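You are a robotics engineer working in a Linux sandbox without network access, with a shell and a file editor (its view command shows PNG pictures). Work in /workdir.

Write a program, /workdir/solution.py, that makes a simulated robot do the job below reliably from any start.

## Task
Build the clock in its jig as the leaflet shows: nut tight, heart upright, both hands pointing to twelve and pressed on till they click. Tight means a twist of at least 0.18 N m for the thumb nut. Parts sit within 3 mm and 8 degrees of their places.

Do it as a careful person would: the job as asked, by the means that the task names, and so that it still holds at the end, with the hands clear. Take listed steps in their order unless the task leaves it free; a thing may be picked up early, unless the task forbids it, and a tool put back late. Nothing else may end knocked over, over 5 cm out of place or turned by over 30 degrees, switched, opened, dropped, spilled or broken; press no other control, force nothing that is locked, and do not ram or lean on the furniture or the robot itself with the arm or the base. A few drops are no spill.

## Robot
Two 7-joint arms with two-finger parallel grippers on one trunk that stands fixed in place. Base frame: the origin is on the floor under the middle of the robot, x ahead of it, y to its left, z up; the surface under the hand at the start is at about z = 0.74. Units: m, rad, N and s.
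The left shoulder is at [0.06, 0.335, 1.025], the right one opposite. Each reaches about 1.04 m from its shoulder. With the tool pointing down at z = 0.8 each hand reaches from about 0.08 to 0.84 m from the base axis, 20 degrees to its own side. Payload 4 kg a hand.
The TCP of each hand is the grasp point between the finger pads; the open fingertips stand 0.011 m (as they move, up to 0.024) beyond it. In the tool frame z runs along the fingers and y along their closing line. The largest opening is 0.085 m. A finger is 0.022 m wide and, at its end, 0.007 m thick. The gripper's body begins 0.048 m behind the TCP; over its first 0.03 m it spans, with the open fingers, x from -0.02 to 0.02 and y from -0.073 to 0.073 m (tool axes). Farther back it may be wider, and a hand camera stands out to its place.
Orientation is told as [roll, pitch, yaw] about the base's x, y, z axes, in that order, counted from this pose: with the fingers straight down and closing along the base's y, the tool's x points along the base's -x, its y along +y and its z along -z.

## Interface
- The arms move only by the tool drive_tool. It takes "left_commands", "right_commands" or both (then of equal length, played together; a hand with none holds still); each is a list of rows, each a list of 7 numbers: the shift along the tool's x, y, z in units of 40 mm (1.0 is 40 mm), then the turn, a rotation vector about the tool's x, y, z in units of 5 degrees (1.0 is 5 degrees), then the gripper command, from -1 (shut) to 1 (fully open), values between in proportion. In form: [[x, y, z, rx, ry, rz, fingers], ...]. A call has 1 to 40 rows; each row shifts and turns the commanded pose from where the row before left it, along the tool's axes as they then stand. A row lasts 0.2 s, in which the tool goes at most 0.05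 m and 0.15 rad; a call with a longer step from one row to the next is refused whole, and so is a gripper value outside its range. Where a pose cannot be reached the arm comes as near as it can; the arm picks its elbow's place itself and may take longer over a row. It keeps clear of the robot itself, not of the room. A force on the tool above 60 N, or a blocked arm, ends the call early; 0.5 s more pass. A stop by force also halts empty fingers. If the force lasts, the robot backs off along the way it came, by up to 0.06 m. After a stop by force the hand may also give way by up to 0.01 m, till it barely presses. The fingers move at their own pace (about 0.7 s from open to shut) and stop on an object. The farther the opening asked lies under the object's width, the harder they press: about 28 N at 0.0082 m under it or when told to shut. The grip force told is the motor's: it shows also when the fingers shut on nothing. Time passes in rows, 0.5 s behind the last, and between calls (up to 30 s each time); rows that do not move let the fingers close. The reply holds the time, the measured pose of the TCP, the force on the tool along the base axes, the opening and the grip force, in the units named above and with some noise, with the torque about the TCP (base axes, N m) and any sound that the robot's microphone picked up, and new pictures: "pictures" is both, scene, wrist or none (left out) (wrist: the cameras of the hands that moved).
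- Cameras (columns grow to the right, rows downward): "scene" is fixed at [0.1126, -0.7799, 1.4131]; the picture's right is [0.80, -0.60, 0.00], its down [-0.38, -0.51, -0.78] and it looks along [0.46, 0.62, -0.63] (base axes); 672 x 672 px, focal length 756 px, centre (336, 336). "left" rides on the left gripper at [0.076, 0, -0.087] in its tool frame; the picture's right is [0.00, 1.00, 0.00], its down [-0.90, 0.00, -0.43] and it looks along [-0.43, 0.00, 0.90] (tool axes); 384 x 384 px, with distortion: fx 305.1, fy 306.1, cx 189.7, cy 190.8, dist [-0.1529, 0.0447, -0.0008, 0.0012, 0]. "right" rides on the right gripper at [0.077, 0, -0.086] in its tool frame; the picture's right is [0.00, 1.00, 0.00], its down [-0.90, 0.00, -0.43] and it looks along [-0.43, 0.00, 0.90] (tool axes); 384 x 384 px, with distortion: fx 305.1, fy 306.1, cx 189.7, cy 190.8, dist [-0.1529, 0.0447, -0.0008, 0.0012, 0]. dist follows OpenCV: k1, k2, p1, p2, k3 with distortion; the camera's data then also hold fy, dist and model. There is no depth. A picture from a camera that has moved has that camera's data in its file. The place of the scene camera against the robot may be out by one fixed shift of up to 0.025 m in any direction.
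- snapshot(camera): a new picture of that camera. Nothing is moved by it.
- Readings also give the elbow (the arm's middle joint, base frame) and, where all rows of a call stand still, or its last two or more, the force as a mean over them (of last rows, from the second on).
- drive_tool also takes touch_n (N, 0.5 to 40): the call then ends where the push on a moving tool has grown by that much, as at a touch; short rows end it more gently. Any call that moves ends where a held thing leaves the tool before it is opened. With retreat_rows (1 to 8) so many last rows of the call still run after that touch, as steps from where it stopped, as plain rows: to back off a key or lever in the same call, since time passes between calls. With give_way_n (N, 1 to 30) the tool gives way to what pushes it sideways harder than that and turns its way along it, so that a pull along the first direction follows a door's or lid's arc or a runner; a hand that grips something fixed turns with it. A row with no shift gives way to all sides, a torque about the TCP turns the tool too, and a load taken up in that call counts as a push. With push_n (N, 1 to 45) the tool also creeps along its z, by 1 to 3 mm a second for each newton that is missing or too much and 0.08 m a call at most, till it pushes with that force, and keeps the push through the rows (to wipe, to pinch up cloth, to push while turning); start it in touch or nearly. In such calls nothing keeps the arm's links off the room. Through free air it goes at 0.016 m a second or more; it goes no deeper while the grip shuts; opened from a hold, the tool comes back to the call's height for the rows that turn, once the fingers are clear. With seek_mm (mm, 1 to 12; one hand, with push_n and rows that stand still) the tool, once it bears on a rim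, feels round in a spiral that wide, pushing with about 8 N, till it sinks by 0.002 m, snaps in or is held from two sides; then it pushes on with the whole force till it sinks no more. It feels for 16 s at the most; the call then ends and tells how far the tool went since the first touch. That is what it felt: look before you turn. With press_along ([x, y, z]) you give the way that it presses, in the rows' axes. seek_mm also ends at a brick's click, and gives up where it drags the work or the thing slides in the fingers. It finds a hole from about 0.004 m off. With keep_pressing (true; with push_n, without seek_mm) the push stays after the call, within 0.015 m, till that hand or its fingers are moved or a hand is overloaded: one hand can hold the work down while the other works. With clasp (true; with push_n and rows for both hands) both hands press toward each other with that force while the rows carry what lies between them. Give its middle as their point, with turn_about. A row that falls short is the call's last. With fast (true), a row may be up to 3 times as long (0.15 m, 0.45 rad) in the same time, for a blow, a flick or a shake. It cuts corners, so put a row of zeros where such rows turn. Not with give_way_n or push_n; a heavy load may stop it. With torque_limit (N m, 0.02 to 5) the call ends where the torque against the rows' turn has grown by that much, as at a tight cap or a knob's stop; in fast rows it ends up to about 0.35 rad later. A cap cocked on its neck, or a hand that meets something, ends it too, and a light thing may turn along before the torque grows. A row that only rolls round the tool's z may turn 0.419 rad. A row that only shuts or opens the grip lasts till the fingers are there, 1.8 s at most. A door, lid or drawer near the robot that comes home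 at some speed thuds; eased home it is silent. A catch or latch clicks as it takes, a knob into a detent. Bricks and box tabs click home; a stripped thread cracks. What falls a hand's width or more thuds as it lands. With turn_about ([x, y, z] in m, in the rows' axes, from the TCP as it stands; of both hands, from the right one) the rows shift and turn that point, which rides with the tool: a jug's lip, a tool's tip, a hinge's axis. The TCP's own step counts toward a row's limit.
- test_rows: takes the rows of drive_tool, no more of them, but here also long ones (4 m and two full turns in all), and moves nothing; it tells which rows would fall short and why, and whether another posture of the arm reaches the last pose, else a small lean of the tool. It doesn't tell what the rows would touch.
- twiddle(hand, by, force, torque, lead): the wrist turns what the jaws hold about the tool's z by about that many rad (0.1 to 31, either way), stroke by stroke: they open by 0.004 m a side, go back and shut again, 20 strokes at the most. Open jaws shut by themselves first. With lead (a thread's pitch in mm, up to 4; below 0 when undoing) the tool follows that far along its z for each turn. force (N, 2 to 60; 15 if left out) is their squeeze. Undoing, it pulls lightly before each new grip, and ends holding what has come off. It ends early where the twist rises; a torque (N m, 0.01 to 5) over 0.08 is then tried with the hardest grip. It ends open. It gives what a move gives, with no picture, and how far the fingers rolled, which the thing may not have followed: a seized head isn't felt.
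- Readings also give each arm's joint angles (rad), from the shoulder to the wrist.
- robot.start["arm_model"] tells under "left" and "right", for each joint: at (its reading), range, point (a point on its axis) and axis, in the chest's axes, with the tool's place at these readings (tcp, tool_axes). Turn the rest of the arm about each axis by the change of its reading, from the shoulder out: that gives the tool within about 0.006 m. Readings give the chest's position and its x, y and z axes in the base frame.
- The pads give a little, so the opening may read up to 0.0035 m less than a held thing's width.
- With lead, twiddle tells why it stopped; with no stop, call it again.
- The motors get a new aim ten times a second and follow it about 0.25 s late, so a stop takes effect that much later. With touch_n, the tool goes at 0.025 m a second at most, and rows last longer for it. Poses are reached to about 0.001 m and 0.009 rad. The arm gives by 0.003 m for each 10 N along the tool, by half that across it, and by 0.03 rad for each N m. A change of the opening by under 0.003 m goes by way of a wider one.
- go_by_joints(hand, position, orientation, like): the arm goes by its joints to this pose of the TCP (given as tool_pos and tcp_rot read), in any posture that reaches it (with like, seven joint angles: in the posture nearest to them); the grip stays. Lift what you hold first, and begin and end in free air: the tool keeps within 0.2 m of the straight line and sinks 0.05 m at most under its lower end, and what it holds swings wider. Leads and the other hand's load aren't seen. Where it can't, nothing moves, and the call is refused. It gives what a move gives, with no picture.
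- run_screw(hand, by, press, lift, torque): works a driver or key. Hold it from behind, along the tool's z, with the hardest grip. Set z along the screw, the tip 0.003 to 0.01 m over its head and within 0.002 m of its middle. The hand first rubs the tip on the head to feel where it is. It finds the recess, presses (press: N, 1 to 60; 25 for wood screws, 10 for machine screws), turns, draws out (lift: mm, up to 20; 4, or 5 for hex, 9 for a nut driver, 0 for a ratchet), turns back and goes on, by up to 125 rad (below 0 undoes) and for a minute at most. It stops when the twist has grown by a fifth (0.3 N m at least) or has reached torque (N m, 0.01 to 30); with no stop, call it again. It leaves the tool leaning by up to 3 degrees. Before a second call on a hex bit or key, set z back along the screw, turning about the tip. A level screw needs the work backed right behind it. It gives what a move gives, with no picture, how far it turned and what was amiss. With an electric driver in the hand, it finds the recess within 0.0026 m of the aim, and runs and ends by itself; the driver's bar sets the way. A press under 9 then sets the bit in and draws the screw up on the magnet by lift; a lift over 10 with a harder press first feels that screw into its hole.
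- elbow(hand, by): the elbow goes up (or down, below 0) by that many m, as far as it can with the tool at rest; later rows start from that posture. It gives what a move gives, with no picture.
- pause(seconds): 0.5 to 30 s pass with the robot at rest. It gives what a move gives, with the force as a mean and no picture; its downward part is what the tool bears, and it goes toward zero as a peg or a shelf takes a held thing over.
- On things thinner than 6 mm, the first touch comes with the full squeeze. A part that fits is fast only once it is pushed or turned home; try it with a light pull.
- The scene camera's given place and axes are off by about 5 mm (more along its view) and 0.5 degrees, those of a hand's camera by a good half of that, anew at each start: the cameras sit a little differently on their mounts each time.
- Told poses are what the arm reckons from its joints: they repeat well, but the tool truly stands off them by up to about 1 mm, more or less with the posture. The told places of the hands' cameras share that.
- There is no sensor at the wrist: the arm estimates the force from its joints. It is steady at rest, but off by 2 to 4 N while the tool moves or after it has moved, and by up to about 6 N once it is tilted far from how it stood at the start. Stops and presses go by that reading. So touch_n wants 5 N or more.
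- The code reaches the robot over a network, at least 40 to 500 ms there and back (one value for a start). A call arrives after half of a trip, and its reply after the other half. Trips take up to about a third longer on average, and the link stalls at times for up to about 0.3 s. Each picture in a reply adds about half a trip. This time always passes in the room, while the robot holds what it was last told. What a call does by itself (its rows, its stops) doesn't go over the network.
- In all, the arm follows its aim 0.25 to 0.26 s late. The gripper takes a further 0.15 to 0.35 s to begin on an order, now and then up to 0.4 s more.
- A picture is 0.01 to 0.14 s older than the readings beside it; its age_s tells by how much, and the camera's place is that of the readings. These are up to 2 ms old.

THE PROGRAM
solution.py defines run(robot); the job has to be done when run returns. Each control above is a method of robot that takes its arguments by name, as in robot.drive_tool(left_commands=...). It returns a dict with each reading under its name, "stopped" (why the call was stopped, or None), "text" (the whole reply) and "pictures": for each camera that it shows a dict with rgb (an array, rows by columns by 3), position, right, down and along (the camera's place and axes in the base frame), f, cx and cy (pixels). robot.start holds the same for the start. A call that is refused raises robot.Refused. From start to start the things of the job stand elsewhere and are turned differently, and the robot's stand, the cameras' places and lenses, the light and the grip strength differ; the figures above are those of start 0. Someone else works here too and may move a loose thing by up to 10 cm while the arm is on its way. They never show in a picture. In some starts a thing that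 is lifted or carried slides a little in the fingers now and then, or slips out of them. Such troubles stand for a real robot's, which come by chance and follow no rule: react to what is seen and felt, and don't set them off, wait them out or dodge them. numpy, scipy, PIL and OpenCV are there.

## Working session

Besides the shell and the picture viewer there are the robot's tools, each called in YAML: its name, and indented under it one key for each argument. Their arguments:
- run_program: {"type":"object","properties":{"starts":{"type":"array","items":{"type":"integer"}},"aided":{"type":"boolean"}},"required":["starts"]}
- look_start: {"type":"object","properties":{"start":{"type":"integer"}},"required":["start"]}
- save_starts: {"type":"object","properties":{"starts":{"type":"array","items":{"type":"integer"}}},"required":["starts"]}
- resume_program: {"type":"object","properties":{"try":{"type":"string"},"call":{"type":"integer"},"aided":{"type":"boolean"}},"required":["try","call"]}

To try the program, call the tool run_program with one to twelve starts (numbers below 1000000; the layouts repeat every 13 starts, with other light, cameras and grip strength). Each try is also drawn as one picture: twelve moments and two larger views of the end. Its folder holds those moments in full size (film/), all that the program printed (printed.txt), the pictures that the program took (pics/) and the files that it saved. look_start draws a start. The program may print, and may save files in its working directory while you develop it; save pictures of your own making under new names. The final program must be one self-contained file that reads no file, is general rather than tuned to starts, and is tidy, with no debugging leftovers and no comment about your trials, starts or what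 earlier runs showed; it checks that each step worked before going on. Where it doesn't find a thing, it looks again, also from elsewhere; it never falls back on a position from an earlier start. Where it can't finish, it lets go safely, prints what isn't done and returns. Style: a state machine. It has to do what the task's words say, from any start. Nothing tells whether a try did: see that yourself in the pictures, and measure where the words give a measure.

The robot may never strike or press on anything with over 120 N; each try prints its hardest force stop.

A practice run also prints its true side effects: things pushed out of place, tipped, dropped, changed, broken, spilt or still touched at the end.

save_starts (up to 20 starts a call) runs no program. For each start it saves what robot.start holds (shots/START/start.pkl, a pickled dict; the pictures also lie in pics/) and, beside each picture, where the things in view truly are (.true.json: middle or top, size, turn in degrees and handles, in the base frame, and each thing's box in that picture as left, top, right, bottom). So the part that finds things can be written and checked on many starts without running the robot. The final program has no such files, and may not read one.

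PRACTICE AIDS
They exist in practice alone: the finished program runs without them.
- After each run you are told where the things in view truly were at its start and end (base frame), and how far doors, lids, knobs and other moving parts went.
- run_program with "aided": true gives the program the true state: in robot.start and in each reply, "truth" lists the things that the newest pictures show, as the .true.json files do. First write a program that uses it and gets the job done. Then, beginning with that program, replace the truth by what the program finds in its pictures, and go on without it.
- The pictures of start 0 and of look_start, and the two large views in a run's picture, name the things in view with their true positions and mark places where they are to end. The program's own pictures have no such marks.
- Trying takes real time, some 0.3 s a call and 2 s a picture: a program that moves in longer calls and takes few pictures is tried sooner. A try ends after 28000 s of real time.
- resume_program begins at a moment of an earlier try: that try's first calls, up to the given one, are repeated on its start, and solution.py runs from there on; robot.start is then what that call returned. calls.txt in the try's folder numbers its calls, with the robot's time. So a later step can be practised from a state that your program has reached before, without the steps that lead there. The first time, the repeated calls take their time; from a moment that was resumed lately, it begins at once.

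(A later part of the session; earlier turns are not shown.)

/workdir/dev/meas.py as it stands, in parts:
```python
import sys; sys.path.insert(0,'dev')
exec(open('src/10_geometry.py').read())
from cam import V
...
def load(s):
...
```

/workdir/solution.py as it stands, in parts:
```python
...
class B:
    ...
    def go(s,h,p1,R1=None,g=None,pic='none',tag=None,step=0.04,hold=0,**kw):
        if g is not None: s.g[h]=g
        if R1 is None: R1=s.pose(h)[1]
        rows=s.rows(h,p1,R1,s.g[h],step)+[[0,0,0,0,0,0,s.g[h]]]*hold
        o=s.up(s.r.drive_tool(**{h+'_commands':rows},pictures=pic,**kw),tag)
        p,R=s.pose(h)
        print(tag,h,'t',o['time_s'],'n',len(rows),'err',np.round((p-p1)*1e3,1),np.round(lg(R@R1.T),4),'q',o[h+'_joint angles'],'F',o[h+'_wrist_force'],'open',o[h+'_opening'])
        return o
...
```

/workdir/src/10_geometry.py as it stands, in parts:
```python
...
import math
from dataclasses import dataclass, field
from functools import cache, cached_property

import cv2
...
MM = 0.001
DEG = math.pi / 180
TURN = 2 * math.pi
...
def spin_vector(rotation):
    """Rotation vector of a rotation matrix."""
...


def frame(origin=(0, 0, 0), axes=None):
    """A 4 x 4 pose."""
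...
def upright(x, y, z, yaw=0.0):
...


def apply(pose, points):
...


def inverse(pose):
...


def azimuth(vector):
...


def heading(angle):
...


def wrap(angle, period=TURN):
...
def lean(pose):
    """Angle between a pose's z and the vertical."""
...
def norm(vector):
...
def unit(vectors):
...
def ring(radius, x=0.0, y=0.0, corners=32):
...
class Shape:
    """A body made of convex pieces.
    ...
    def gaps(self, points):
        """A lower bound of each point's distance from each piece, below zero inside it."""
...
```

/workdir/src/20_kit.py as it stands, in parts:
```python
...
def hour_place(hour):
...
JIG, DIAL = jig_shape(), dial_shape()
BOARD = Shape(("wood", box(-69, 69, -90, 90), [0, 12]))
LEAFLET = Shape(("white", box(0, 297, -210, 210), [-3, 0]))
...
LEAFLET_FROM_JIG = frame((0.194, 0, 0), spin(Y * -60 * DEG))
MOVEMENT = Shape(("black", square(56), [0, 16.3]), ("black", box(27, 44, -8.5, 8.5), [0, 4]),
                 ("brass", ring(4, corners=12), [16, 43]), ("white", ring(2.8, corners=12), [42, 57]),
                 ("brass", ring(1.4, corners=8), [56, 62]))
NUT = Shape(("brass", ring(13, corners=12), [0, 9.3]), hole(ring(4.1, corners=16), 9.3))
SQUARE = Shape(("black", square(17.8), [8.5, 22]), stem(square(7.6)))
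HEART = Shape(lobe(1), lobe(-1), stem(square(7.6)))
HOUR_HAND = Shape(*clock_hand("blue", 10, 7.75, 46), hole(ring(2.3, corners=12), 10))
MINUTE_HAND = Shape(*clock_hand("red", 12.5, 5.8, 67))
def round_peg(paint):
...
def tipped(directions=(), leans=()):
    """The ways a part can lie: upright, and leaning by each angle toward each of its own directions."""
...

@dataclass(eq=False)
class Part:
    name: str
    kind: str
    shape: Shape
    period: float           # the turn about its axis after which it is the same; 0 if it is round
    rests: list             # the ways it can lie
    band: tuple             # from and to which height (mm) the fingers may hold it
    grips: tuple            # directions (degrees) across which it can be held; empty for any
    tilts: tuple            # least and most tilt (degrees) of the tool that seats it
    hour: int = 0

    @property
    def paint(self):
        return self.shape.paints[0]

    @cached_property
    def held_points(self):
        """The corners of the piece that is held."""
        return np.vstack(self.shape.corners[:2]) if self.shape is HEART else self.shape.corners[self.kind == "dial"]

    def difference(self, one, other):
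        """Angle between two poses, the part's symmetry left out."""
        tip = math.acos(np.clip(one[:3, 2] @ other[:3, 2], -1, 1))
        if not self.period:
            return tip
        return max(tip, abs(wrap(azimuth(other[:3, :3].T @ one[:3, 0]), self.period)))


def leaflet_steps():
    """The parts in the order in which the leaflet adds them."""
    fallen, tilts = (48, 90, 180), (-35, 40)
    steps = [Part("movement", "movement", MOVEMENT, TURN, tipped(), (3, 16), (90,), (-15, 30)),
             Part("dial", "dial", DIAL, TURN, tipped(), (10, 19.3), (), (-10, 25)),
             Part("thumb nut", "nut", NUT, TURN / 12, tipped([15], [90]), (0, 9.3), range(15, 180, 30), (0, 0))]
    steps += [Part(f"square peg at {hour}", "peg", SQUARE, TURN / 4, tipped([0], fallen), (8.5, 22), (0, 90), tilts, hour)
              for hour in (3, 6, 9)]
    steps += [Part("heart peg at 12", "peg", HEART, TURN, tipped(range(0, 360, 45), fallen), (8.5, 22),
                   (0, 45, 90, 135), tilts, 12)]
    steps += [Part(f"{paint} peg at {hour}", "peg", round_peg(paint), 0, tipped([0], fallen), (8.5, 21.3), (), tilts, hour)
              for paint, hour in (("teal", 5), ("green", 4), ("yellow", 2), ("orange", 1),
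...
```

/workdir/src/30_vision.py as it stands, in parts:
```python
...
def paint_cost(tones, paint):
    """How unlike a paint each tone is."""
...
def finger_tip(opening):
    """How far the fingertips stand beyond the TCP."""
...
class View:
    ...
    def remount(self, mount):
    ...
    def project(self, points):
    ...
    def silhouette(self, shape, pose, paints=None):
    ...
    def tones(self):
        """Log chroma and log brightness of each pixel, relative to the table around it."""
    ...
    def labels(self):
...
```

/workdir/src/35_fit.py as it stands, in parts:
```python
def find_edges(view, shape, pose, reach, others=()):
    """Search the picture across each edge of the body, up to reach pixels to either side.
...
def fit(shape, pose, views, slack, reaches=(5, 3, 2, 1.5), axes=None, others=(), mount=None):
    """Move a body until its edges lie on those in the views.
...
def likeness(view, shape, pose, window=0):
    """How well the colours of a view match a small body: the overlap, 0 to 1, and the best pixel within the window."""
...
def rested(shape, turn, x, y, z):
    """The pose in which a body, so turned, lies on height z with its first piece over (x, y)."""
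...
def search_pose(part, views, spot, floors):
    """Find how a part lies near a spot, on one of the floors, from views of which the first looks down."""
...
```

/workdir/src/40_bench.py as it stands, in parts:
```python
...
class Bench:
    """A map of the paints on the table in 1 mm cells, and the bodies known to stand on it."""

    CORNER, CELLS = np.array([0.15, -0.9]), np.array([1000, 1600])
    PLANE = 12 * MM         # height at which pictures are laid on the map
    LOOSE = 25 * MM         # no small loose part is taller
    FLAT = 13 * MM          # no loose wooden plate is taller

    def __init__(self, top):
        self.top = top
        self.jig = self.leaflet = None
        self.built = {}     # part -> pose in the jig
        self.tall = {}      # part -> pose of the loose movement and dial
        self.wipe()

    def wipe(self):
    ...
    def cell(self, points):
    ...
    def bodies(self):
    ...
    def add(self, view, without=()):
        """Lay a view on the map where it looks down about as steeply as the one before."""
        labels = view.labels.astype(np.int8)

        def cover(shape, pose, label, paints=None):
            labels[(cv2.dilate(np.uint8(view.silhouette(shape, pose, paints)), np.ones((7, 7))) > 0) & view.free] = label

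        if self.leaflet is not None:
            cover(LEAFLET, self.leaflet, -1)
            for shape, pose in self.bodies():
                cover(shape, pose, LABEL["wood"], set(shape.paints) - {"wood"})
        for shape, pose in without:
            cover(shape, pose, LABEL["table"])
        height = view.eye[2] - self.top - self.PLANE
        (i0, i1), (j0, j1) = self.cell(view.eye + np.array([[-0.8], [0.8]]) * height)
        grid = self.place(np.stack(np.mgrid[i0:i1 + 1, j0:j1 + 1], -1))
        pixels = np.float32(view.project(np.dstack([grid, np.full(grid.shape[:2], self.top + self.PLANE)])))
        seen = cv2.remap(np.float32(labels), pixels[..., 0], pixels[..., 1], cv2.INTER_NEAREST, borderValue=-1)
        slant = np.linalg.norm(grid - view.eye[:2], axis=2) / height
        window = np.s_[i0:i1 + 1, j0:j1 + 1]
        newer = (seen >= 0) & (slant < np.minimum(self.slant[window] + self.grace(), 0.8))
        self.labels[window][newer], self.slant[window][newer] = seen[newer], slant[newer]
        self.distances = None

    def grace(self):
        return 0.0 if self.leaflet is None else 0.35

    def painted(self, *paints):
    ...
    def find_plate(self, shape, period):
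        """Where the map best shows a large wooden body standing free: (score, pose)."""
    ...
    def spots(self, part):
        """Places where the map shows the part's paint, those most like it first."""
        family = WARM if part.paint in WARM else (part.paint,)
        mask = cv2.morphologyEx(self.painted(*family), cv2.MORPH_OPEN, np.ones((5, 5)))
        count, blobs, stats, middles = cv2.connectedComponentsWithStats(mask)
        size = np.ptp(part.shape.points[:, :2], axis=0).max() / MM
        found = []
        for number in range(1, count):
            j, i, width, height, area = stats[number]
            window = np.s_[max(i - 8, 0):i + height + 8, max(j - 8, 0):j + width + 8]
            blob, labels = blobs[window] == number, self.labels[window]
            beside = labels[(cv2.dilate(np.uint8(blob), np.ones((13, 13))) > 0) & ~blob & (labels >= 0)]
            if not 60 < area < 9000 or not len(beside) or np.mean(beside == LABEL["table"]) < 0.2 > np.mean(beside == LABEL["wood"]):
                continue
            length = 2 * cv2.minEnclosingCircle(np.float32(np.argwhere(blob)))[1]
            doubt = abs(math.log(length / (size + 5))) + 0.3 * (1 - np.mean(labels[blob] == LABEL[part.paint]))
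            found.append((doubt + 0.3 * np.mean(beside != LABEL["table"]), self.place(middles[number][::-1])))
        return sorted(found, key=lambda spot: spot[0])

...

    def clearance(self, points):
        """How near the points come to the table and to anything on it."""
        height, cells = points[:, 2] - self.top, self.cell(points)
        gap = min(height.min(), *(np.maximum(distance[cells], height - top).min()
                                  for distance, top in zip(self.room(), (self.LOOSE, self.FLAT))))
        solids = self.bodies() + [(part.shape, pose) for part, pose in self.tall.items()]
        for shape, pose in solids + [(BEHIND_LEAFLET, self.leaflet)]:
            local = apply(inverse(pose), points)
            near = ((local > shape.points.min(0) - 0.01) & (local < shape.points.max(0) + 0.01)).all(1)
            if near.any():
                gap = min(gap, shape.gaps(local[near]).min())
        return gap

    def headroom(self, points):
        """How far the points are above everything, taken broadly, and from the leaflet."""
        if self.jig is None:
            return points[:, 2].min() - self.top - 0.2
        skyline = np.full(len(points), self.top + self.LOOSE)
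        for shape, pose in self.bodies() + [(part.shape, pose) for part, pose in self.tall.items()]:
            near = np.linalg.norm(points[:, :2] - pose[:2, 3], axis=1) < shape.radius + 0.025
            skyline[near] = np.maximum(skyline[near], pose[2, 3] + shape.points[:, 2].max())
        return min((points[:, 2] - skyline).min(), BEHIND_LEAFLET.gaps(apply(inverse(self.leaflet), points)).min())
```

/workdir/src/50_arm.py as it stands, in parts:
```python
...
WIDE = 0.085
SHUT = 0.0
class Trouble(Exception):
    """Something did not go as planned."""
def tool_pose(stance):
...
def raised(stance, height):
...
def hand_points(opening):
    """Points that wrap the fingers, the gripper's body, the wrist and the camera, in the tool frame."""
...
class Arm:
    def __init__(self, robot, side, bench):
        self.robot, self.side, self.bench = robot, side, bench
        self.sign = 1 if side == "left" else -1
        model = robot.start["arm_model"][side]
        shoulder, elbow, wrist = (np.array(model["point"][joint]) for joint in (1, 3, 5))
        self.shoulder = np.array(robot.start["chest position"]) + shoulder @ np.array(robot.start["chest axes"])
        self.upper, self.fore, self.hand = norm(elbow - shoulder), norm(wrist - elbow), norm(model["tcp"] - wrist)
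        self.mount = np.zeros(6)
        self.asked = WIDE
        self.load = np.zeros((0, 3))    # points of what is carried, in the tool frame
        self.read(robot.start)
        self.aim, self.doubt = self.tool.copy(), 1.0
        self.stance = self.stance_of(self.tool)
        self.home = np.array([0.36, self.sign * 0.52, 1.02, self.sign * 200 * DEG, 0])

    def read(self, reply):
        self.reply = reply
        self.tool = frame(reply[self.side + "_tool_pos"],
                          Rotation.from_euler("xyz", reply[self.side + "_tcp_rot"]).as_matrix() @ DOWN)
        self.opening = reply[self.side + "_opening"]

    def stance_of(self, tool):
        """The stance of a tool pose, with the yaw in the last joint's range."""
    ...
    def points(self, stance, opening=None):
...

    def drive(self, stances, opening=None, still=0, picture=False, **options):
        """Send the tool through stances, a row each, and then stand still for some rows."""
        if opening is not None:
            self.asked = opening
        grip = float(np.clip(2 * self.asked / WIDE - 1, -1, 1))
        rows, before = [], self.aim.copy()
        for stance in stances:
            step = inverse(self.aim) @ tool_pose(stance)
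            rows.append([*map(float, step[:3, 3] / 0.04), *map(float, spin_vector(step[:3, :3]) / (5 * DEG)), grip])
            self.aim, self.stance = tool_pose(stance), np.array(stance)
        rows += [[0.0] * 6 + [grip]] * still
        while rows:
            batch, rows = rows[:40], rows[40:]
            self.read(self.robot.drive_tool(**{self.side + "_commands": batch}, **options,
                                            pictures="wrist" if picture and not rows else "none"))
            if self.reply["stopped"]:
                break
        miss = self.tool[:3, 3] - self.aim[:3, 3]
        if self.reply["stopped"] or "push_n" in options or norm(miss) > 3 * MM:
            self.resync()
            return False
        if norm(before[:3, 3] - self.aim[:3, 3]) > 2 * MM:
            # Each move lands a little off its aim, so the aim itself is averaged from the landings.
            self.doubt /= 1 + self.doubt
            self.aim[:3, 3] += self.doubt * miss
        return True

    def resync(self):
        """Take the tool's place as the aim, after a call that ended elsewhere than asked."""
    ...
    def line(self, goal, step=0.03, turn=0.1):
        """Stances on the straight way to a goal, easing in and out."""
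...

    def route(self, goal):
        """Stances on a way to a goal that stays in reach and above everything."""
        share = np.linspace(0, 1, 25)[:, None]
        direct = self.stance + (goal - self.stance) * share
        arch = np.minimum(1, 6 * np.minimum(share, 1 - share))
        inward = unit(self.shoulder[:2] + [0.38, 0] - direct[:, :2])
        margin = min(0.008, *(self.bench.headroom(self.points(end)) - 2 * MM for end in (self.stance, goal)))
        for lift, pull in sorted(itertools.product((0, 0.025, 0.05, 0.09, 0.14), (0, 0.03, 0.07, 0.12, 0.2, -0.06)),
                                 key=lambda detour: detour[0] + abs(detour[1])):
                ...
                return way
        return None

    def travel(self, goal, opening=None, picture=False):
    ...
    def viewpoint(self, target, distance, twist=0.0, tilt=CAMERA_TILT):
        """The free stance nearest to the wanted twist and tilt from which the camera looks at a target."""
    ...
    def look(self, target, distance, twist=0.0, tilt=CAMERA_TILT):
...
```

```bash
cd /workdir; cat > src/60_plan.py <<'E'

# ---------------------------------------------------------------- planning

PAD = 11 * MM               # half the width of a finger
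ABOVE_FLOOR = 1.6 * MM      # the fingertips stay so far above what lies under them
TILTS = np.array([-35, -25, -12, 0, 12, 22, 32, 42, 55, 65]) * DEG


@dataclass
class Plan:
    cost: float
    arm: Arm
    grasp: np.ndarray       # the stance in which the fingers close
    width: float
    opening: float
    put: np.ndarray         # the stance in which they open again
    final: bool             # whether that is at the part's seat or on the table


def closing_yaws(part, pose):
    """Yaws of the tool whose closing line crosses the part where it can be held."""
    if part.grips:
        lines = [pose[:3, :3] @ heading(angle * DEG) for angle in part.grips]
    elif abs(pose[2, 2]) > 0.99:
        lines = [heading(angle * DEG) for angle in range(0, 180, 15)]
    else:
        lines = [unit(np.cross(Z, pose[:3, 2]))]
    return [azimuth(line) + side * 90 * DEG for line in lines if abs(line[2]) < 0.2 for side in (1, -1)]


def upright_tilt(turn):
    """The tool's tilt at which a part, so turned in the tool frame, stands upright."""
    return math.atan2(turn[0, 2], -turn[2, 2])


def pad_places(part, turn, tilts, final):
    """Ways to set the pads on a part that is so turned in the tool frame: (cost, its origin there, its width).

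    The fingertips keep off what lies under them at the two tilts, for taking it and for putting it.
    """
    across = part.held_points @ turn[1]
    width = np.ptp(across)
    axis = np.c_[np.tile(part.shape.middle[:2], (24, 1)), np.linspace(*part.band, 24) * MM] @ turn.T
    middle = axis.mean(0)
    floors = [(part.shape.points @ ([math.sin(tilt), 0, -math.cos(tilt)] @ turn)).min() + ABOVE_FLOOR for tilt in tilts]
    floors[1] += part.band[0] * MM * (final or part.kind == "dial")
    for offset in (0, -3, 3, -6, 6):
        x = middle[0] + offset * MM
        tip = min(middle[2] + 9 * MM, *((x * math.sin(tilt) - PAD * abs(math.sin(tilt)) - floor) / math.cos(tilt)
                                        for tilt, floor in zip(tilts, floors)))
        contact = np.mean((np.abs(axis[:, 0] - x) < PAD - 2 * MM) & (axis[:, 2] < tip)) * np.ptp(part.band)
        if contact > 5:
            origin = np.array([-x, -(across.max() + across.min()) / 2, finger_tip(width) - tip])
            yield 0.2 * max(0, 10 - contact) + 0.04 * abs(offset), origin, width


def placing(arm, hold, goal, yaw, tilt):
    """The stance of that yaw and tilt which brings the origin of a held part to a point."""
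    tool = tool_pose([0, 0, 0, yaw, tilt])
    tool[:3, 3] = goal - tool[:3, :3] @ hold[:3, 3]
    return arm.stance_of(tool)


def seatings(arm, part, hold, seat):
    """All stances that bring a held part to its seat."""
    tilt = upright_tilt(hold)
    yaw = azimuth(seat[:3, 0]) - azimuth((tool_pose([0, 0, 0, 0, tilt]) @ hold)[:3, 0])
    return [placing(arm, hold, seat[:3, 3], yaw + turn, tilt) for turn in np.arange(0, TURN - 0.01, part.period or 15 * DEG)]


def effort(arm, stance):
    """The cost of working in a stance; infinite if it, or the way up from it, is out of reach."""
    strain = max(arm.strain(stance), arm.strain(raised(stance, 0.06)))
    twist = stance[3] - azimuth(stance[:3] - arm.shoulder) - arm.sign * 180 * DEG
    return 1.5 * strain ** 2 + 0.06 * twist ** 2 + 0.6 * stance[4] ** 2 if strain < 0.97 else math.inf


class Planner:
    """Chooses the arm and the stances with which a part is taken and put."""

    def __init__(self, arms, bench):
        self.arms, self.bench = arms, bench

    def crowding(self, stance, opening):
        """The cost of the hand's nearness to other things in a stance."""
        gap = self.bench.clearance(apply(tool_pose(raised(stance, 2.5 * MM)), hand_points(round(opening, 3))), 3.5 * MM)
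        return 0.0 if gap > 0.008 else 12 * ((0.008 - gap) / 0.008) ** 4

    def grips(self, part, pose, put_tilts, final):
        """Ways to take a part: (cost, arm, stance, its pose in the tool frame, its width, the tilt to put it with)."""
        for yaw, tilt in itertools.product(closing_yaws(part, pose), TILTS):
            axes = tool_pose([0, 0, 0, yaw, tilt])[:3, :3]
            turn = axes.T @ pose[:3, :3]
            for put_tilt in put_tilts(turn, tilt):
                for cost, origin, width in pad_places(part, turn, (tilt, put_tilt), final):
                    for arm in self.arms:
                        stance = arm.stance_of(frame(pose[:3, 3] - axes @ origin, axes))
                        yield cost + effort(arm, stance) + arm.shyness, arm, stance, frame(origin, turn), width, put_tilt

    def cheapest(self, grips, puts, final, limit):
        best = None
        for cost, arm, grasp, hold, width, tilt in sorted(grips, key=lambda grip: grip[0]):
            if cost >= limit:
                break
            crowding, opening = min((self.crowding(grasp, width + gap) + extra, width + gap)
                                    for gap, extra in ((9 * MM, 0.0), (5 * MM, 0.3)))
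            if cost + crowding >= limit:
                continue
            for more, put in sorted(puts(arm, hold, tilt), key=lambda option: option[0]):
                if cost + crowding + more >= limit:
                    break
                total = cost + crowding + more + self.crowding(put, width + 6 * MM)
                if total < limit:
                    best, limit = Plan(total, arm, grasp, width, opening, put, final), total - 0.1
        return best

    def to_seat(self, part, pose, seat, limit=6.0):
        """The best way to bring a part straight to its seat, if there is one."""
        def put_tilts(turn, _):
            tilt = upright_tilt(turn)
            return [tilt] if part.tilts[0] - 4 < tilt / DEG < part.tilts[1] + 4 else []

        def puts(arm, hold, _):
            return [(effort(arm, stance), stance) for stance in seatings(arm, part, hold, seat)]

        return self.cheapest(self.grips(part, pose, put_tilts, True), puts, True, limit)

    def to_table(self, part, pose, limit=16.0):
        """The best way to set a part down in the open, nearer to upright or handier than it lies now."""
        spots = self.bench.open_spots(part.shape.radius)
        for spot in spots:
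            spot[0] += 0.5 * norm(spot[1] - pose[:2, 3])

        def put_tilts(turn, tilt):
            standing = upright_tilt(turn)
            options = [standing, standing + 90 * DEG, standing - 90 * DEG] if lean(pose) > 20 * DEG else [standing]
            return [option for option in options if TILTS[0] - 5 * DEG < wrap(option) < TILTS[-1] + 5 * DEG]

        def puts(arm, hold, tilt):
            for (cost, spot), yaw in itertools.product(spots, np.arange(12) * 30 * DEG):
                turn = (tool_pose([0, 0, 0, yaw, tilt]) @ hold)[:3, :3]
                goal = rested(part.shape, turn, *spot, self.bench.top)
                stance = placing(arm, hold, goal[:3, 3], yaw, wrap(tilt))
                yield cost + effort(arm, stance) + self.awkwardness(part, goal), stance

        return self.cheapest(self.grips(part, pose, put_tilts, False), puts, False, limit)

    def awkwardness(self, part, pose):
        """The cost of what remains to be done with a part that was set down so."""
        bearing = azimuth(pose[:3, 3] - self.arms[0].shoulder)
        if lean(pose) > 20 * DEG:
            return 4 + 2 * wrap(azimuth(-pose[:3, 2]) - bearing) ** 2
        return 0.3 * wrap(azimuth(pose[:3, 0]) - bearing) ** 2 if part.period == TURN else 0.0
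E
python3 - <<'E'
import re
p='src/40_bench.py'; s=open(p).read()
old=s[s.index('    def clearance(self, points):'):s.index('    def headroom(self, points):')]
new='''    def open_spots(self, radius, count=6):
        """Places in the open for something of that radius: [cost, place]."""
        other = cv2.morphologyEx(1 - self.painted("table"), cv2.MORPH_OPEN, np.ones((5, 5)))
        room = cv2.distanceTransform(1 - other, cv2.DIST_L2, 5) * MM
        places = np.mgrid[0.36:0.66:0.01, -0.56:0.12:0.01].reshape(2, -1).T
        room = np.minimum(room[self.cell(places)], np.linalg.norm(places - self.jig[:2, 3], axis=1) - 0.11) - radius
        cost = 20 * np.maximum(0.07 - room, 0) + 100 * np.maximum(0.025 - room, 0) + 3 * np.maximum(places[:, 1] + 0.05, 0)
        spots = []
        for _ in range(count):
            spots.append([cost.min(), places[cost.argmin()]])
            cost = np.where(np.linalg.norm(places - spots[-1][1], axis=1) < 0.09, np.inf, cost)
        return spots

    def clearance(self, points, enough):
        """How near the points come to anything on the table; a gap that is enough counts as wide
        toward the table and toward bodies whose place is known well."""
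        height, cells = points[:, 2] - self.top, self.cell(points)
        gap = height.min()
        solids = self.bodies() + [(part.shape, pose) for part, pose in self.tall.items()]
        for shape, pose in solids:
            local = apply(inverse(pose), points)
            near = ((local > shape.points.min(0) - 0.01) & (local < shape.points.max(0) + 0.01)).all(1)
            if near.any():
                gap = min(gap, shape.gaps(local[near]).min())
        loose, flat = self.room()
        return min(gap * 0.008 / enough, np.maximum(loose[cells], height - self.LOOSE).min(),
                   np.maximum(flat[cells], (height - self.FLAT) * 0.008 / enough).min(),
                   BEHIND_LEAFLET.gaps(apply(inverse(self.leaflet), points)).min() - 0.004)

'''
s=s.replace(old,new); open(p,'w').write(s)
E
```

```text
(no output)
```

```bash
cd /workdir; python3 - <<'E'
p='src/40_bench.py'; s=open(p).read()
s=s.replace('''    FLAT = 13 * MM          # no loose wooden plate is taller
''','''    FLAT = 12 * MM          # no loose wooden plate is taller
''')
s=s.replace('''        self.tall = {}      # part -> pose of the loose movement and dial
''','')
s=s.replace('''        solids = self.bodies() + [(part.shape, pose) for part, pose in self.tall.items()]
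        for shape, pose in solids:''','''        for shape, pose in self.bodies():''')
s=s.replace('''        skyline = np.full(len(points), self.top + self.LOOSE)
        for shape, pose in self.bodies() + [(part.shape, pose) for part, pose in self.tall.items()]:''','''        skyline = np.full(len(points), self.top + (self.LOOSE if self.built else MOVEMENT.points[:, 2].max()))
        for shape, pose in self.bodies():''')
s=s.replace('''        self.built = {}     # part -> pose in the jig''','''        self.built = {}     # the pose of each part that is in the clock''')
s=s.replace('''            found.append((doubt + 0.3 * np.mean(beside != LABEL["table"]), self.place(middles[number][::-1])))
        return sorted(found, key=lambda spot: spot[0])''','''            if doubt < 0.9:
                found.append((doubt + 0.3 * np.mean(beside != LABEL["table"]), self.place(middles[number][::-1])))
        return [place for _, place in sorted(found, key=lambda spot: spot[0])]''')
open(p,'w').write(s)

p='src/50_arm.py'; s=open(p).read()
s=s.replace('''        self.asked = WIDE
''','''        self.asked = WIDE
        self.shyness = 0.3 * (side == "left")
        self.calibrated = False
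''')
s=s.replace('''    def drive(self, stances''','''    def above(self, stance, least):
        """The lowest free stance that is at least so far above another."""
        for height in np.arange(least, 0.15, 0.005):
            if self.bench.headroom(self.points(raised(stance, height))) >= 0.01:
                break
        return raised(stance, height)

    def drive(self, stances''')
open(p,'w').write(s)

p='src/20_kit.py'; s=open(p).read()
s=s.replace('''BOARD = Shape(''','''PLAIN_DIAL = Shape(("wood", ring(100, corners=72), [0, 10]), ("yellow", ring(21), [9.5, 19.3]))
BOARD = Shape(''')
open(p,'w').write(s)

p='src/35_fit.py'; s=open(p).read()
s+='''

def dial_yaw(pose, views):
    """The turn at which the dial's holes, the one for the pin too, lie on the darkest places of the views."""
    disc = np.vstack([ring(1.8, corners=6), [0, 0]])
    holes = np.array([hour_place(hour) for hour in range(12)] + [[-46, 0]] * 3)
    points = np.c_[(holes[:, None] + disc).reshape(-1, 2), np.full(len(holes) * len(disc), 10)] * MM
    yaws = np.arange(360) * DEG
    places = np.array([apply(upright(*pose[:3, 3], yaw), points) for yaw in yaws])
    darkness = 0
    for view in views:
        pixels = np.float32(view.project(places))
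        dark = np.float32(np.clip(-view.tones[..., 2], 0, 0.8) * view.free)
        darkness = darkness + cv2.remap(dark, pixels[..., 0], pixels[..., 1], cv2.INTER_LINEAR).sum(1)
    return yaws[darkness.argmax()]


def fit_dial(spot, views, mount=None):
    """The pose of a dial that lies near a spot, and the share of its edges that agree."""
    pose, _ = fit(PLAIN_DIAL, frame(spot), views, (12, 12, 1, 0, 0, 0), (16, 12, 8, 5, 3, 2), mount=mount)
    pose = upright(*pose[:3, 3], dial_yaw(pose, views))
    return fit(DIAL, pose, views, (3, 3, 1, 0, 0, 2), (4, 3, 2, 1.5), mount=mount)


def paint_of(view, shape, pose):
    """The paint that a body's first piece is most like in a view."""
    inside = cv2.erode(np.uint8(view.silhouette(shape, pose, shape.paints[:1]) & view.free), np.ones((5, 5))) > 0
    tone = np.median(view.tones[inside], axis=0) if inside.any() else np.zeros(3)
    return min(PAINTS, key=lambda paint: paint_cost(tone, paint))
'''
open(p,'w').write(s)
E
cat > src/80_build.py <<'E'

# ---------------------------------------------------------------- the job

TABLE_HEIGHT = 0.74
SURVEY_PLACES = {"left": ((0.45, 0.45), (0.75, 0.45), (0.72, 0.15), (0.45, 0.15)),
                 "right": ((0.45, -0.5), (0.72, -0.5), (0.70, -0.15), (0.45, -0.15))}
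CALIBRATION_VIEWS = ((0.24, 0, 25), (0.22, 85, 10), (0.22, -85, 10), (0.19, 0, -5))     # distance, twist, tilt


class State(Enum):
    SURVEY = auto()
    CALIBRATE = auto()
    FIND_JIG = auto()
    CHOOSE = auto()
    LOCATE = auto()
    PLAN = auto()
    GRASP = auto()
    SET_DOWN = auto()
    ALIGN = auto()
    SEAT = auto()
    TIGHTEN = auto()
    CHECK = auto()
    RECOVER = auto()
    FINISH = auto()
    DONE = auto()


class Builder:
    """The state machine: each state is a method that does its step, checks it and gives the next state."""

    def __init__(self, robot):
        self.robot = robot
        self.bench = Bench(TABLE_HEIGHT)
        self.arms = self.right, self.left = [Arm(robot, side, self.bench) for side in ("right", "left")]
        self.planner = Planner(self.arms, self.bench)
        self.steps = leaflet_steps()
        self.movement, self.dial = self.steps[:2]
        self.state = State.SURVEY
        self.overview = []
        self.part = self.pose = self.hint = self.plan = self.hold = None
        self.views = []
        self.troubles = 0

    def run(self):
        while self.state is not State.DONE:
            try:
                self.state = getattr(self, self.state.name.lower())()
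            except (Trouble, self.robot.Refused) as trouble:
                print(f"{self.state.name}: {trouble}")
                self.troubles += 1
                self.state = State.RECOVER

    def use(self, arm):
        """Get the other arm out of the way."""
        for other in self.arms:
            if other is not arm and norm(other.stance - other.home) > 0.01:
                other.travel(other.home, WIDE)
        return arm

    def on_table(self, spot):
        return np.r_[spot[:2], self.bench.top]

    def redraw(self):
        self.bench.wipe()
        for arm, view in self.overview:
            view.remount(arm.mount)
            self.bench.add(view)

    def survey(self):
        """Picture the whole table from above."""
        self.overview = [(arm, self.use(arm).look(self.on_table(place), 0.4))
                         for arm in (self.left, self.right) for place in SURVEY_PLACES[arm.side]]
        self.redraw()
        return State.CALIBRATE if self.bench.jig is None else State.CHOOSE

    def calibrate(self):
        """Find how the hands' cameras sit, from several views of a large thing."""
        for arm, shape, period in ((self.left, BOARD, TURN / 2), (self.right, DIAL, DEG)):
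            score, pose = self.bench.find_plate(shape, period)
            views = [self.use(arm).look(pose[:3, 3], distance, twist * DEG, tilt * DEG)
                     for distance, twist, tilt in CALIBRATION_VIEWS]
            mount = np.zeros(6)
            if shape is DIAL:
                pose, agree = fit_dial(pose[:3, 3], views, mount)
            else:
                pose, agree = fit(shape, pose, views, (12, 12, 1, 0, 0, 5), (16, 12, 8, 5, 3, 2, 1.5), mount=mount)
            if agree < 0.5:
                raise Trouble(f"the {arm.side} camera's views do not agree")
            arm.mount = mount
        self.redraw()
        return State.FIND_JIG

    def find_jig(self):
        score, pose = self.bench.find_plate(JIG, TURN / 2)
        views = [self.use(self.right).look(pose[:3, 3], 0.24, twist * DEG, tilt * DEG) for twist, tilt in ((0, 25), (-60, 10))]
        pose, agree = max((fit(JIG, pose @ upright(0, 0, 0, turn), views, (6, 6, 1, 0, 0, 4), (8, 5, 3, 2, 1.5))
                           for turn in (0, TURN / 2)), key=lambda result: result[1])
        if agree < 0.4:
            raise Trouble("the jig is not seen clearly")
        self.bench.jig = pose
        self.bench.leaflet, _ = fit(LEAFLET, pose @ LEAFLET_FROM_JIG, [view for _, view in self.overview],
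                                    (10, 10, 0, 0, 0, 2), (12, 8, 5, 3))
        self.redraw()
        return State.CHOOSE

    def choose(self):
        self.part = next((part for part in self.steps if part not in self.bench.built), None)
        return State.FINISH if self.part is None else State.LOCATE

    def seat_of(self, part):
        """Where a part belongs."""
        bench = self.bench
        if part is self.movement:
            return bench.jig @ upright(0, 0, 10 * MM)
        if part is self.dial:
            spindle = bench.built[self.movement][:3, 3]
            return upright(*spindle[:2], bench.jig[2, 3] + 26.3 * MM, azimuth(spindle - apply(bench.jig, [-46 * MM, 0, 0])))
        place = hour_place(part.hour) * MM if part.hour else (0, 0)
        return bench.built[self.dial] @ upright(*place, part.seat * MM)

    def locate(self):
        """Look closely at the places where the part may be, until it is found."""
        tried = []
        while len(tried) < 6:
            if self.hint is not None:
                spots, self.hint = [self.hint], None
            elif self.part is self.dial:
                spots = [self.bench.find_plate(DIAL, DEG)[1][:2, 3]]
            else:
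                spots = self.bench.spots(self.part)
            spot = next((spot for spot in spots if all(norm(spot - old) > 0.012 for old in tried)), None)
            if spot is None:
                break
            tried.append(spot)
            self.pose = self.examine(spot)
            if self.pose is not None:
                return State.PLAN
        return State.SURVEY

    def examine(self, spot):
        """The pose of the part if it lies near the spot, from a view from above and one aslant."""
        part, target = self.part, self.on_table(spot) + 0.01 * Z
        distance = 0.24 if part in (self.movement, self.dial) else 0.19
        arm = min(self.arms, key=lambda arm: arm.viewpoint(target, distance)[1] + 10 * arm.shyness)
        self.views = [self.use(arm).look(target, distance)]
        self.bench.add(self.views[0])
        if part is not self.dial:
            spot = min(self.bench.spots(part), key=lambda other: norm(other - spot), default=None)
            if spot is None or norm(spot - target[:2]) > 0.03:
                return None
        slant = max((-5 * DEG, 55 * DEG), key=lambda tilt: -arm.viewpoint(target, distance, 0, tilt)[1])
        self.views.append(arm.look(target, distance, 0, slant))
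        if part is self.dial:
            pose, agree = fit_dial(self.on_table(spot), self.views)
            return pose if agree > 0.6 else None
        score, agree, pose = search_pose(part, self.views, spot, self.bench.floors(spot))
        return pose if score > 0.45 and agree > 0.45 and paint_of(self.views[0], part.shape, pose) == part.paint else None

    def plan(self):
        pass
E
```

```text
(no output)
```

```bash
cd /workdir; python3 - <<'E'
p='src/80_build.py'; s=open(p).read()
s=s[:s.index('    def plan(self):')]
s=s.replace("self.hint = self.plan = self.hold","self.hint = self.move = self.hold")
s+='''    def plan(self):
        self.bench.add(self.views[0], without=[(self.part.shape, self.pose)])
        self.move = (self.planner.to_seat(self.part, self.pose, self.seat_of(self.part))
                     or self.planner.to_table(self.part, self.pose))
        self.bench.add(self.views[0])
        if self.move is None:
            raise Trouble(f"no way to take the {self.part.name}")
        return State.GRASP

    def grasp(self):
        """Make sure from just above that the part is still there, take it and lift it."""
        part, move, arm = self.part, self.move, self.use(self.move.arm)
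        view = arm.travel(arm.above(move.grasp, 0.04), move.opening, picture=True)
        pose, agree = fit(part.shape, self.pose, [view], (2, 2, 0.2, 0, 0, 3 * bool(part.period)), (6, 4, 2, 1.5),
                          others=self.bench.bodies())
        if agree < 0.4 or (part is not self.dial and likeness(view, part.shape, pose)[0] < 0.35):
            print(f"the {part.name} is no longer where it was")
            return State.LOCATE
        grasp = move.grasp + np.r_[pose[:3, 3] - self.pose[:3, 3], 0, 0]
        if arm.lower(grasp) > 1.5 * MM:
            raise Trouble(f"the fingers meet something on the way to the {part.name}")
        self.hold = inverse(arm.tool) @ pose
        across = apply(self.hold, part.held_points)[:, 1]
        self.hold[1, 3] -= (across.max() + across.min()) / 2
        arm.grip(SHUT)
        if not -4.5 * MM < arm.opening - move.width < 2 * MM:
            raise Trouble(f"the fingers closed to {arm.opening / MM:.0f} mm on the {part.name}")
        self.bench.erase(part.shape, pose)
        arm.load = apply(self.hold, part.shape.points[::3])
        if not arm.drive(arm.line(arm.above(grasp, 0.03), 0.012)):
            raise Trouble(f"the {part.name} did not come up: {arm.reply['stopped']}")
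        return State.ALIGN if move.final else State.SET_DOWN

    def inspect_hold(self, view):
        """See how the part sits in the fingers."""
        part, arm = self.part, self.move.arm
        slack = (1.5, 0.5, 1.5, 1, 4, 3 * bool(part.period))
        pose, agree = fit(part.shape, arm.tool @ self.hold, [view], slack, (8, 5, 3, 2, 1.5), axes=arm.tool[:3, :3])
        self.hold = inverse(arm.tool) @ pose

    def set_down(self):
        """Put the part on the table, to be taken anew."""
        part, arm, put = self.part, self.move.arm, self.move.put
        self.inspect_hold(arm.travel(arm.above(put, 0.03), picture=True))
        low = apply(tool_pose(put) @ self.hold, part.shape.points)[:, 2].min()
        arm.lower(raised(put, self.bench.top - low - 0.5 * MM))
        self.hint = apply(arm.tool @ self.hold, part.shape.middle)[:2]
        self.release()
        return State.LOCATE

    def release(self):
        arm = self.move.arm
        arm.grip(self.move.width + 6 * MM)
        arm.load = arm.load[:0]
        arm.drive(arm.line(arm.above(arm.stance, 0.04), 0.01), still=1, picture=True)
        return arm.view()

    def align(self):
        """Bring the part just over its seat, and aim anew by a picture of both."""
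        part, arm, put = self.part, self.move.arm, self.move.put
        hover = arm.above(put, (part.entry + 8) * MM)
        view = arm.travel(hover, picture=True)
        self.inspect_hold(view)
        seat = self.seat_of(part)
        if part is not self.dial:
            shape, known = (JIG, self.bench.jig) if part is self.movement else (DIAL, self.bench.built[self.dial])
            others = [body for body in self.bench.bodies() if body[0] is not shape] + [(part.shape, arm.tool @ self.hold)]
            seen, agree = fit(shape, known, [view], (1.5, 1.5, 0.5, 0, 0, 0.4), (6, 4, 2, 1.5), others=others)
            if agree > 0.4:
                seat = seen @ inverse(known) @ seat
        self.move.put = min(seatings(arm, part, self.hold, seat), key=lambda stance: abs(stance[3] - put[3]))
        arm.drive(arm.line(raised(self.move.put, hover[2] - put[2])))
        return State.SEAT

    def seat(self):
        """Lower the part into its seat, feel for the way in if it stands on the rim, and press it home."""
        part, arm, put = self.part, self.move.arm, self.move.put
        high = arm.lower(raised(put, -MM)) - MM
        if high > 1.5 * MM:
            arm.press(10, seek_mm=4)
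        arm.press(part.force)
        return State.TIGHTEN if part.kind == "nut" else State.CHECK

    def tighten(self):
        arm = self.move.arm
        arm.read(self.robot.twiddle(hand=arm.side, by=25, force=15, torque=0.25, lead=1.5))
        arm.resync()
        return State.CHECK

    def check(self):
        """Let go, and see that the part sits where it belongs."""
        part, arm = self.part, self.move.arm
        views = [self.release()]
        seat = self.seat_of(part)
        if part in (self.movement, self.dial):
            views += [arm.look(seat[:3, 3], 0.2, twist * DEG, tilt * DEG) for twist, tilt in ((0, 25), (-60, 5))]
        pose, agree = fit(part.shape, seat, views, (1, 1, 2, 0, 0, 3 * bool(part.period)), others=self.bench.bodies())
        self.bench.built[part] = pose
        return State.CHOOSE

    def recover(self):
        return State.DONE

    def finish(self):
        for arm in self.arms:
            arm.travel(arm.home, WIDE)
        return State.DONE


def run(robot):
    Builder(robot).run()
'''
open(p,'w').write(s)

p='src/10_geometry.py'; s=open(p).read()
s=s.replace("from dataclasses import dataclass, field\n","from dataclasses import dataclass\nfrom enum import Enum, auto\n")
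open(p,'w').write(s)

p='src/20_kit.py'; s=open(p).read()
a=s.index('@dataclass(eq=False)')
s=s[:a]+'''@dataclass(eq=False)
class Part:
    name: str
    kind: str
    shape: Shape
    period: float           # the turn about its axis after which it is the same; 0 if it is round
    rests: list             # the ways it can lie
    band: tuple             # from and to which height (mm) the fingers may hold it
    grips: tuple            # directions (degrees) across which it can be held; empty for any
    tilts: tuple            # least and most tilt (degrees) of the tool that seats it
    seat: float             # height (mm) of its place above the underside of the dial
    entry: float            # how far (mm) above its place it first meets the clock
    force: float            # the push (N) that takes it home
    hour: int = 0

    @property
    def paint(self):
        return self.shape.paints[0]

    @cached_property
    def held_points(self):
        """The corners of the piece that is held."""
        return np.vstack(self.shape.corners[:2]) if self.shape is HEART else self.shape.corners[self.kind == "dial"]

    def difference(self, one, other):
        """Angle between two poses, the part's symmetry left out."""
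        tip = math.acos(np.clip(one[:3, 2] @ other[:3, 2], -1, 1))
        if not self.period:
            return tip
        return max(tip, abs(wrap(azimuth(other[:3, :3].T @ one[:3, 0]), self.period)))


def peg(name, shape, period, sides, top, grips, hour):
    return Part(f"{name} peg at {hour}", "peg", shape, period, tipped(sides, (48, 90, 180)), (8.5, top), grips,
                tilts=(-35, 40), seat=1.5, entry=8.5, force=10, hour=hour)


def hand(name, shape, height, seat):
    return Part(name, "hand", shape, TURN, tipped([90, -90], [90, 180]), (0, height), (78, 90, 102),
                tilts=(-10, 25), seat=seat, entry=45.7 - seat, force=20)


def leaflet_steps():
    """The parts in the order in which the leaflet adds them."""
    colours = (("teal", 5), ("green", 4), ("yellow", 2), ("orange", 1), ("brown", 11), ("pink", 10), ("purple", 8), ("blue", 7))
    return [Part("movement", "movement", MOVEMENT, TURN, tipped(), (3, 16), (90,), (-15, 30), seat=-16.3, entry=10, force=8),
            Part("dial", "dial", DIAL, TURN, tipped(), (10, 19.3), (), (-10, 25), seat=0, entry=45.7, force=8),
            Part("thumb nut", "nut", NUT, TURN / 12, tipped([15], [90]), (0, 9.3), range(15, 180, 30), (0, 0),
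                 seat=19.3, entry=26.4, force=5),
            *(peg("square", SQUARE, TURN / 4, [0], 22, (0, 90), hour) for hour in (3, 6, 9)),
            peg("heart", HEART, TURN, range(0, 360, 45), 22, (0, 45, 90, 135), 12),
            *(peg(paint, round_peg(paint), 0, [0], 21.3, (), hour) for paint, hour in colours),
            hand("hour hand", HOUR_HAND, 10, 30.5), hand("minute hand", MINUTE_HAND, 12.5, 41.5)]
'''
open(p,'w').write(s)

p='src/50_arm.py'; s=open(p).read()
s=s.replace('''    def route(self, goal):''','''    def grip(self, opening):
        self.drive([], opening, still=1)

    def lower(self, goal):
        """Go down slowly to a stance or to the first touch; gives how far above the stance the tool is then."""
        self.drive(self.line(goal, 4 * MM), touch_n=6)
        return self.tool[2, 3] - goal[2]

    def press(self, force, **options):
        """Push straight down."""
        self.drive([], still=4, push_n=force, press_along=[float(v) for v in -self.aim[2, :3]], **options)

    def route(self, goal):''')
open(p,'w').write(s)

p='src/40_bench.py'; s=open(p).read()
s=s.replace('''    def grace(self):''','''    def erase(self, shape, pose):
        """Take a body off the map, with the rest of any small patch that it belongs to."""
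        mask = np.zeros(self.CELLS, np.uint8)
        for corners in shape.corners:
            cv2.fillConvexPoly(mask, cv2.convexHull(np.int32(np.c_[self.cell(apply(pose, corners))][:, ::-1])), 1)
        self.labels[cv2.dilate(mask, np.ones((13, 13))) > 0] = LABEL["table"]
        self.distances = None

    def grace(self):''')
open(p,'w').write(s)
E
cat > dev/wrap.py <<'E'

# ================= development wrapper (not part of the final program)
import pickle, zlib, io, os, time, glob, traceback
RESUME = None
#CONFIG
class Rec:
    def __init__(s, robot, base=0):
        s.r=robot; s.start=robot.start; s.Refused=robot.Refused; s.n=base; s.log=[]; s.tag=''; s.verbose=False
    def __getattr__(s, name):
        f=getattr(s.r,name)
        def call(**k):
            s.n+=1
            o=f(**k)
            if o.get('pictures'):
                s.log.append(dict({kk:v for kk,v in o.items() if kk not in('text',)},tag=s.tag,n=s.n))
            special=name!='drive_tool' or 'push_n' in k or o.get('stopped') or 'torque_limit' in k
            if special:
                h=k.get('hand') or ('left' if 'left_commands' in k else 'right')
                extra=[l for l in o['text'].split('\n') if not l.startswith(('left_','right_','chest','time_s'))]
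                print(f"   #{s.n} t{o['time_s']} {name}",{a:b for a,b in k.items() if 'commands' not in a and a not in('pictures','press_along')},np.round(np.array(o[h+'_tool_pos'])*1e3,1),'F',o[h+'_wrist_force'],'op',o[h+'_opening'],' | '.join(extra)[:400])
            s.last=o
            return o
        return call
def _named():
    d={k:v for k,v in globals().items() if isinstance(v,(Shape,State)) or (isinstance(v,type) and v.__module__==Shape.__module__)}
    d.update({'S'+s.name:s for s in State})
    return d
def _dump(b,name):
    ids={id(v):k for k,v in _named().items()}
    class P(pickle.Pickler):
        def persistent_id(s,o):
            if isinstance(o,Rec): return 'robot'
            if isinstance(o,Part): return 'part:'+o.name
            return ids.get(id(o))
    f=io.BytesIO(); d=b.bench.distances; b.bench.distances=None
    keep=[(v,{k:v.__dict__.pop(k) for k in('costs','tones') if k in v.__dict__}) for v in [v for _,v in b.overview]+b.views]
    for _,v in b.overview: v.masks={}
    P(f).dump(b); b.bench.distances=d
    for v,k in keep: v.__dict__.update(k)
    open(name,'wb').write(zlib.compress(f.getvalue(),1))
def _load(name,robot):
    named=_named(); parts={p.name:p for p in leaflet_steps()}
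    class U(pickle.Unpickler):
        def persistent_load(s,k):
            return robot if k=='robot' else parts[k[5:]] if k.startswith('part:') else named[k]
    return U(io.BytesIO(zlib.decompress(open(name,'rb').read()))).load()
def _sname(sh):
    return next((k for k,v in globals().items() if v is sh),sh.paints[0])
def _ps(p): return f"({p[0,3]*1e3:.1f},{p[1,3]*1e3:.1f},{p[2,3]*1e3:.1f} yaw{azimuth(p[:3,0])/DEG:.1f} lean{lean(p)/DEG:.1f})"
def _st(s): return f"[{s[0]*1e3:.1f},{s[1]*1e3:.1f},{s[2]*1e3:.1f},{s[3]/DEG:.0f},{s[4]/DEG:.0f}]"
_tiles=[]; _quiet=[0]; _rec=[None]
def _tile(v,shape,pose,text,others=()):
    loc,n,px,w=find_edges(v,shape,pose,2,others); al=v.project(apply(pose,shape.points))
    lo,hi=np.maximum(al.min(0),0),np.minimum(al.max(0),384); c=(lo+hi)/2; half=max((hi-lo).max()/2*1.15,30); zoom=100/half
    M=np.array([[zoom,0,-(c[0]-half)*zoom],[0,zoom,-(c[1]-half)*zoom]],float)
    im=cv2.warpAffine(v.rgb,M,(200,200),flags=cv2.INTER_CUBIC).clip(0,255).astype(np.uint8)
    if len(loc):
        for u in v.project(apply(pose,loc)): cv2.circle(im,tuple(int(q) for q in ((u-c+half)*zoom).round()),0,(0,255,255),-1)
    cv2.putText(im,text,(2,12),0,0.4,(255,255,255),2); cv2.putText(im,text,(2,12),0,0.4,(0,0,0),1)
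    _tiles.append(im)
_fit=fit
def fit(shape,pose,views,slack,*a,**k):
    p,ag=_fit(shape,pose,views,slack,*a,**k)
    if not _quiet[0] and _rec[0]:
        d=(p[:3,3]-pose[:3,3])*1e3; w=spin_vector(p[:3,:3]@pose[:3,:3].T)/DEG
        if k.get('axes') is not None: d=k['axes'].T@d; w=k['axes'].T@w
        print(f"   #{_rec[0].n} fit {_sname(shape)} {_ps(p)} ag {ag:.2f} d{np.round(d,1)} w{np.round(w,1)}"+(f" mount{np.round(k['mount']*1e3,1)}" if k.get('mount') is not None else ''))
        if shape is not PLAIN_DIAL: _tile(views[-1],shape,p,f"{_rec[0].n} {_sname(shape)} {ag:.2f}",k.get('others',()))
    return p,ag
_search=search_pose
def search_pose(part,views,spot,floors,*a,**k):
    _quiet[0]+=1; t=time.process_time()
    try: sc,ag,p=_search(part,views,spot,floors,*a,**k)
    finally: _quiet[0]-=1
    if _rec[0]:
        print(f"   #{_rec[0].n} search {part.name} {_ps(p)} iou {sc:.2f} ag {ag:.2f} paint {paint_of(views[0],part.shape,p)} {time.process_time()-t:.1f}s")
        for v in views: _tile(v,part.shape,p,f"{_rec[0].n} {part.name[:8]} {sc:.2f} {ag:.2f}")
    return sc,ag,p
def _wrapstate(name):
    f=getattr(Builder,name)
    def g(b):
        r=b.robot; r.tag=name+' '+(b.part.name if b.part else '')
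        if name in SAVE: _dump(b,f'state_{r.n:04d}.z')
        t=time.process_time()
        if name not in('choose',): print(f"#{r.n} t{getattr(r,'last',r.start)['time_s'] if 'last' in r.__dict__ else 0} {r.tag}")
        if STOP and STOP(b,name): return State.DONE
        out=f(b)
        if name=='plan' and b.move:
            m=b.move; print(f"   cost {m.cost:.2f} {m.arm.side} grasp{_st(m.grasp)} put{_st(m.put)} w{m.width*1e3:.1f} op{m.opening*1e3:.1f} final {m.final} {time.process_time()-t:.1f}s")
        if name in('grasp','seat','tighten') and b.move:
            a=b.move.arm; print(f"   opening {a.opening*1e3:.1f} tool-put {np.round((a.tool[:3,3]-b.move.put[:3])*1e3,1) if name!='grasp' else ''}")
        return out
    setattr(Builder,name,g)
def run(robot):
    for s in State:
        if s is not State.DONE: _wrapstate(s.name.lower())
    r=_rec[0]=Rec(robot,RESUME[1] if RESUME else 0)
    b=_load(f'/workdir/runs/{RESUME[0]}/state_{RESUME[1]:04d}.z',r) if RESUME else Builder(r)
    try:
        if HOOK: HOOK(b)
        b.run()
    except Exception: traceback.print_exc(); print(traceback.format_exc())
    finally:
        if KEEP: open('log.z','wb').write(zlib.compress(pickle.dumps(r.log),1))
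        for k in range(0,len(_tiles),40):
            ims=_tiles[k:k+40]
            while len(ims)%8: ims.append(ims[0]*0)
            cv2.imwrite(f'tiles{k//40}.png',np.vstack([np.hstack(ims[i:i+8]) for i in range(0,len(ims),8)])[...,::-1])
        print('calls',r.n,'cpu',round(time.process_time()))
E
cat > dev/cfg.py <<'E'
SAVE=('choose','seat')
STOP=None
HOOK=None
KEEP=True
E
cat > build.sh <<'E'
#!/bin/bash
# usage: build.sh final | build.sh [extra config file]
cd /workdir
if [ "$1" = final ]; then cat src/*.py > solution.py; else
python3 - "$@" <<'P'
import sys,glob
s=''.join(open(f).read() for f in sorted(glob.glob('src/*.py')))
cfg=open('dev/cfg.py').read()+''.join(open(a).read() if a.endswith('.py') else a+'\n' for a in sys.argv[1:])
open('solution.py','w').write(s+open('dev/wrap.py').read().replace('#CONFIG',cfg))
P
fi
python3 -c "import ast;ast.parse(open('/workdir/solution.py').read())" && wc -l solution.py
E
chmod +x build.sh; ./build.sh "STOP=lambda b,n: n=='locate' and b.part.name=='square peg at 6'"; python3 -c "
import solution"; rm -rf __pycache__
```

```text
1514 solution.py
```

run_program:
  starts: [0]
  aided: true

```text
start 0: the program ran to its end; ended at 40 s after 11 calls; force stops 0; side effects: none; picture: runs/007_start0/film.png
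truly, at the start (base frame, m): clock movement middle [0.561, -0.002, 0.771], turned 104.0 degrees; clock dial middle [0.47, -0.441, 0.749], turned -49.0 degrees; round peg middle [0.562, -0.085, 0.752], turned -36.0 degrees; heart peg middle [0.72, -0.066, 0.751], turned 53.0 degrees; round peg middle [0.434, -0.01, 0.752], turned 89.0 degrees; round peg middle [0.764, -0.164, 0.752], turned 92.0 degrees; square peg middle [0.452, -0.089, 0.751], turned 17.0 degrees; round peg middle [0.426, -0.154, 0.752], turned -28.0 degrees; round peg middle [0.481, -0.232, 0.752], turned 155.0 degrees; square peg middle [0.729, 0.058, 0.751], turned 152.0 degrees; round peg middle [0.84, 0.157, 0.752], turned 34.0 degrees; square peg middle [0.475, -0.159, 0.751], turned 112.0 degrees; round peg middle [0.463, 0.131, 0.752], turned -82.0 degrees; round peg middle [0.471, 0.217, 0.752], turned 50.0 degrees; thumb nut middle [0.771, -0.066, 0.744], turned -46.0 degrees; hour hand middle [0.862, 0.073, 0.745], turned -119.0 degrees
truly, at the end (base frame, m): clock movement middle [0.561, -0.002, 0.771], turned 104.0 degrees; clock dial middle [0.47, -0.441, 0.749], turned -49.0 degrees; round peg middle [0.562, -0.085, 0.752], turned -36.0 degrees; round peg middle [0.434, -0.01, 0.752], turned 89.0 degrees; square peg middle [0.452, -0.089, 0.751], turned 17.0 degrees; round peg middle [0.426, -0.154, 0.752], turned -28.0 degrees; round peg middle [0.481, -0.232, 0.752], turned 155.0 degrees; square peg middle [0.729, 0.058, 0.751], turned 152.0 degrees; round peg middle [0.84, 0.157, 0.752], turned 34.0 degrees; square peg middle [0.475, -0.159, 0.751], turned 112.0 degrees; round peg middle [0.463, 0.131, 0.752], turned -82.0 degrees; round peg middle [0.471, 0.217, 0.752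], turned 50.0 degrees; minute hand middle [0.688, -0.287, 0.746], turned 82.0 degrees
#0 t0 survey 
#10 t35.4 calibrate 
CALIBRATE: the left arm cannot look at [0.63 0.15 0.74]
#11 t40.3 recover 
calls 11 cpu 2
```

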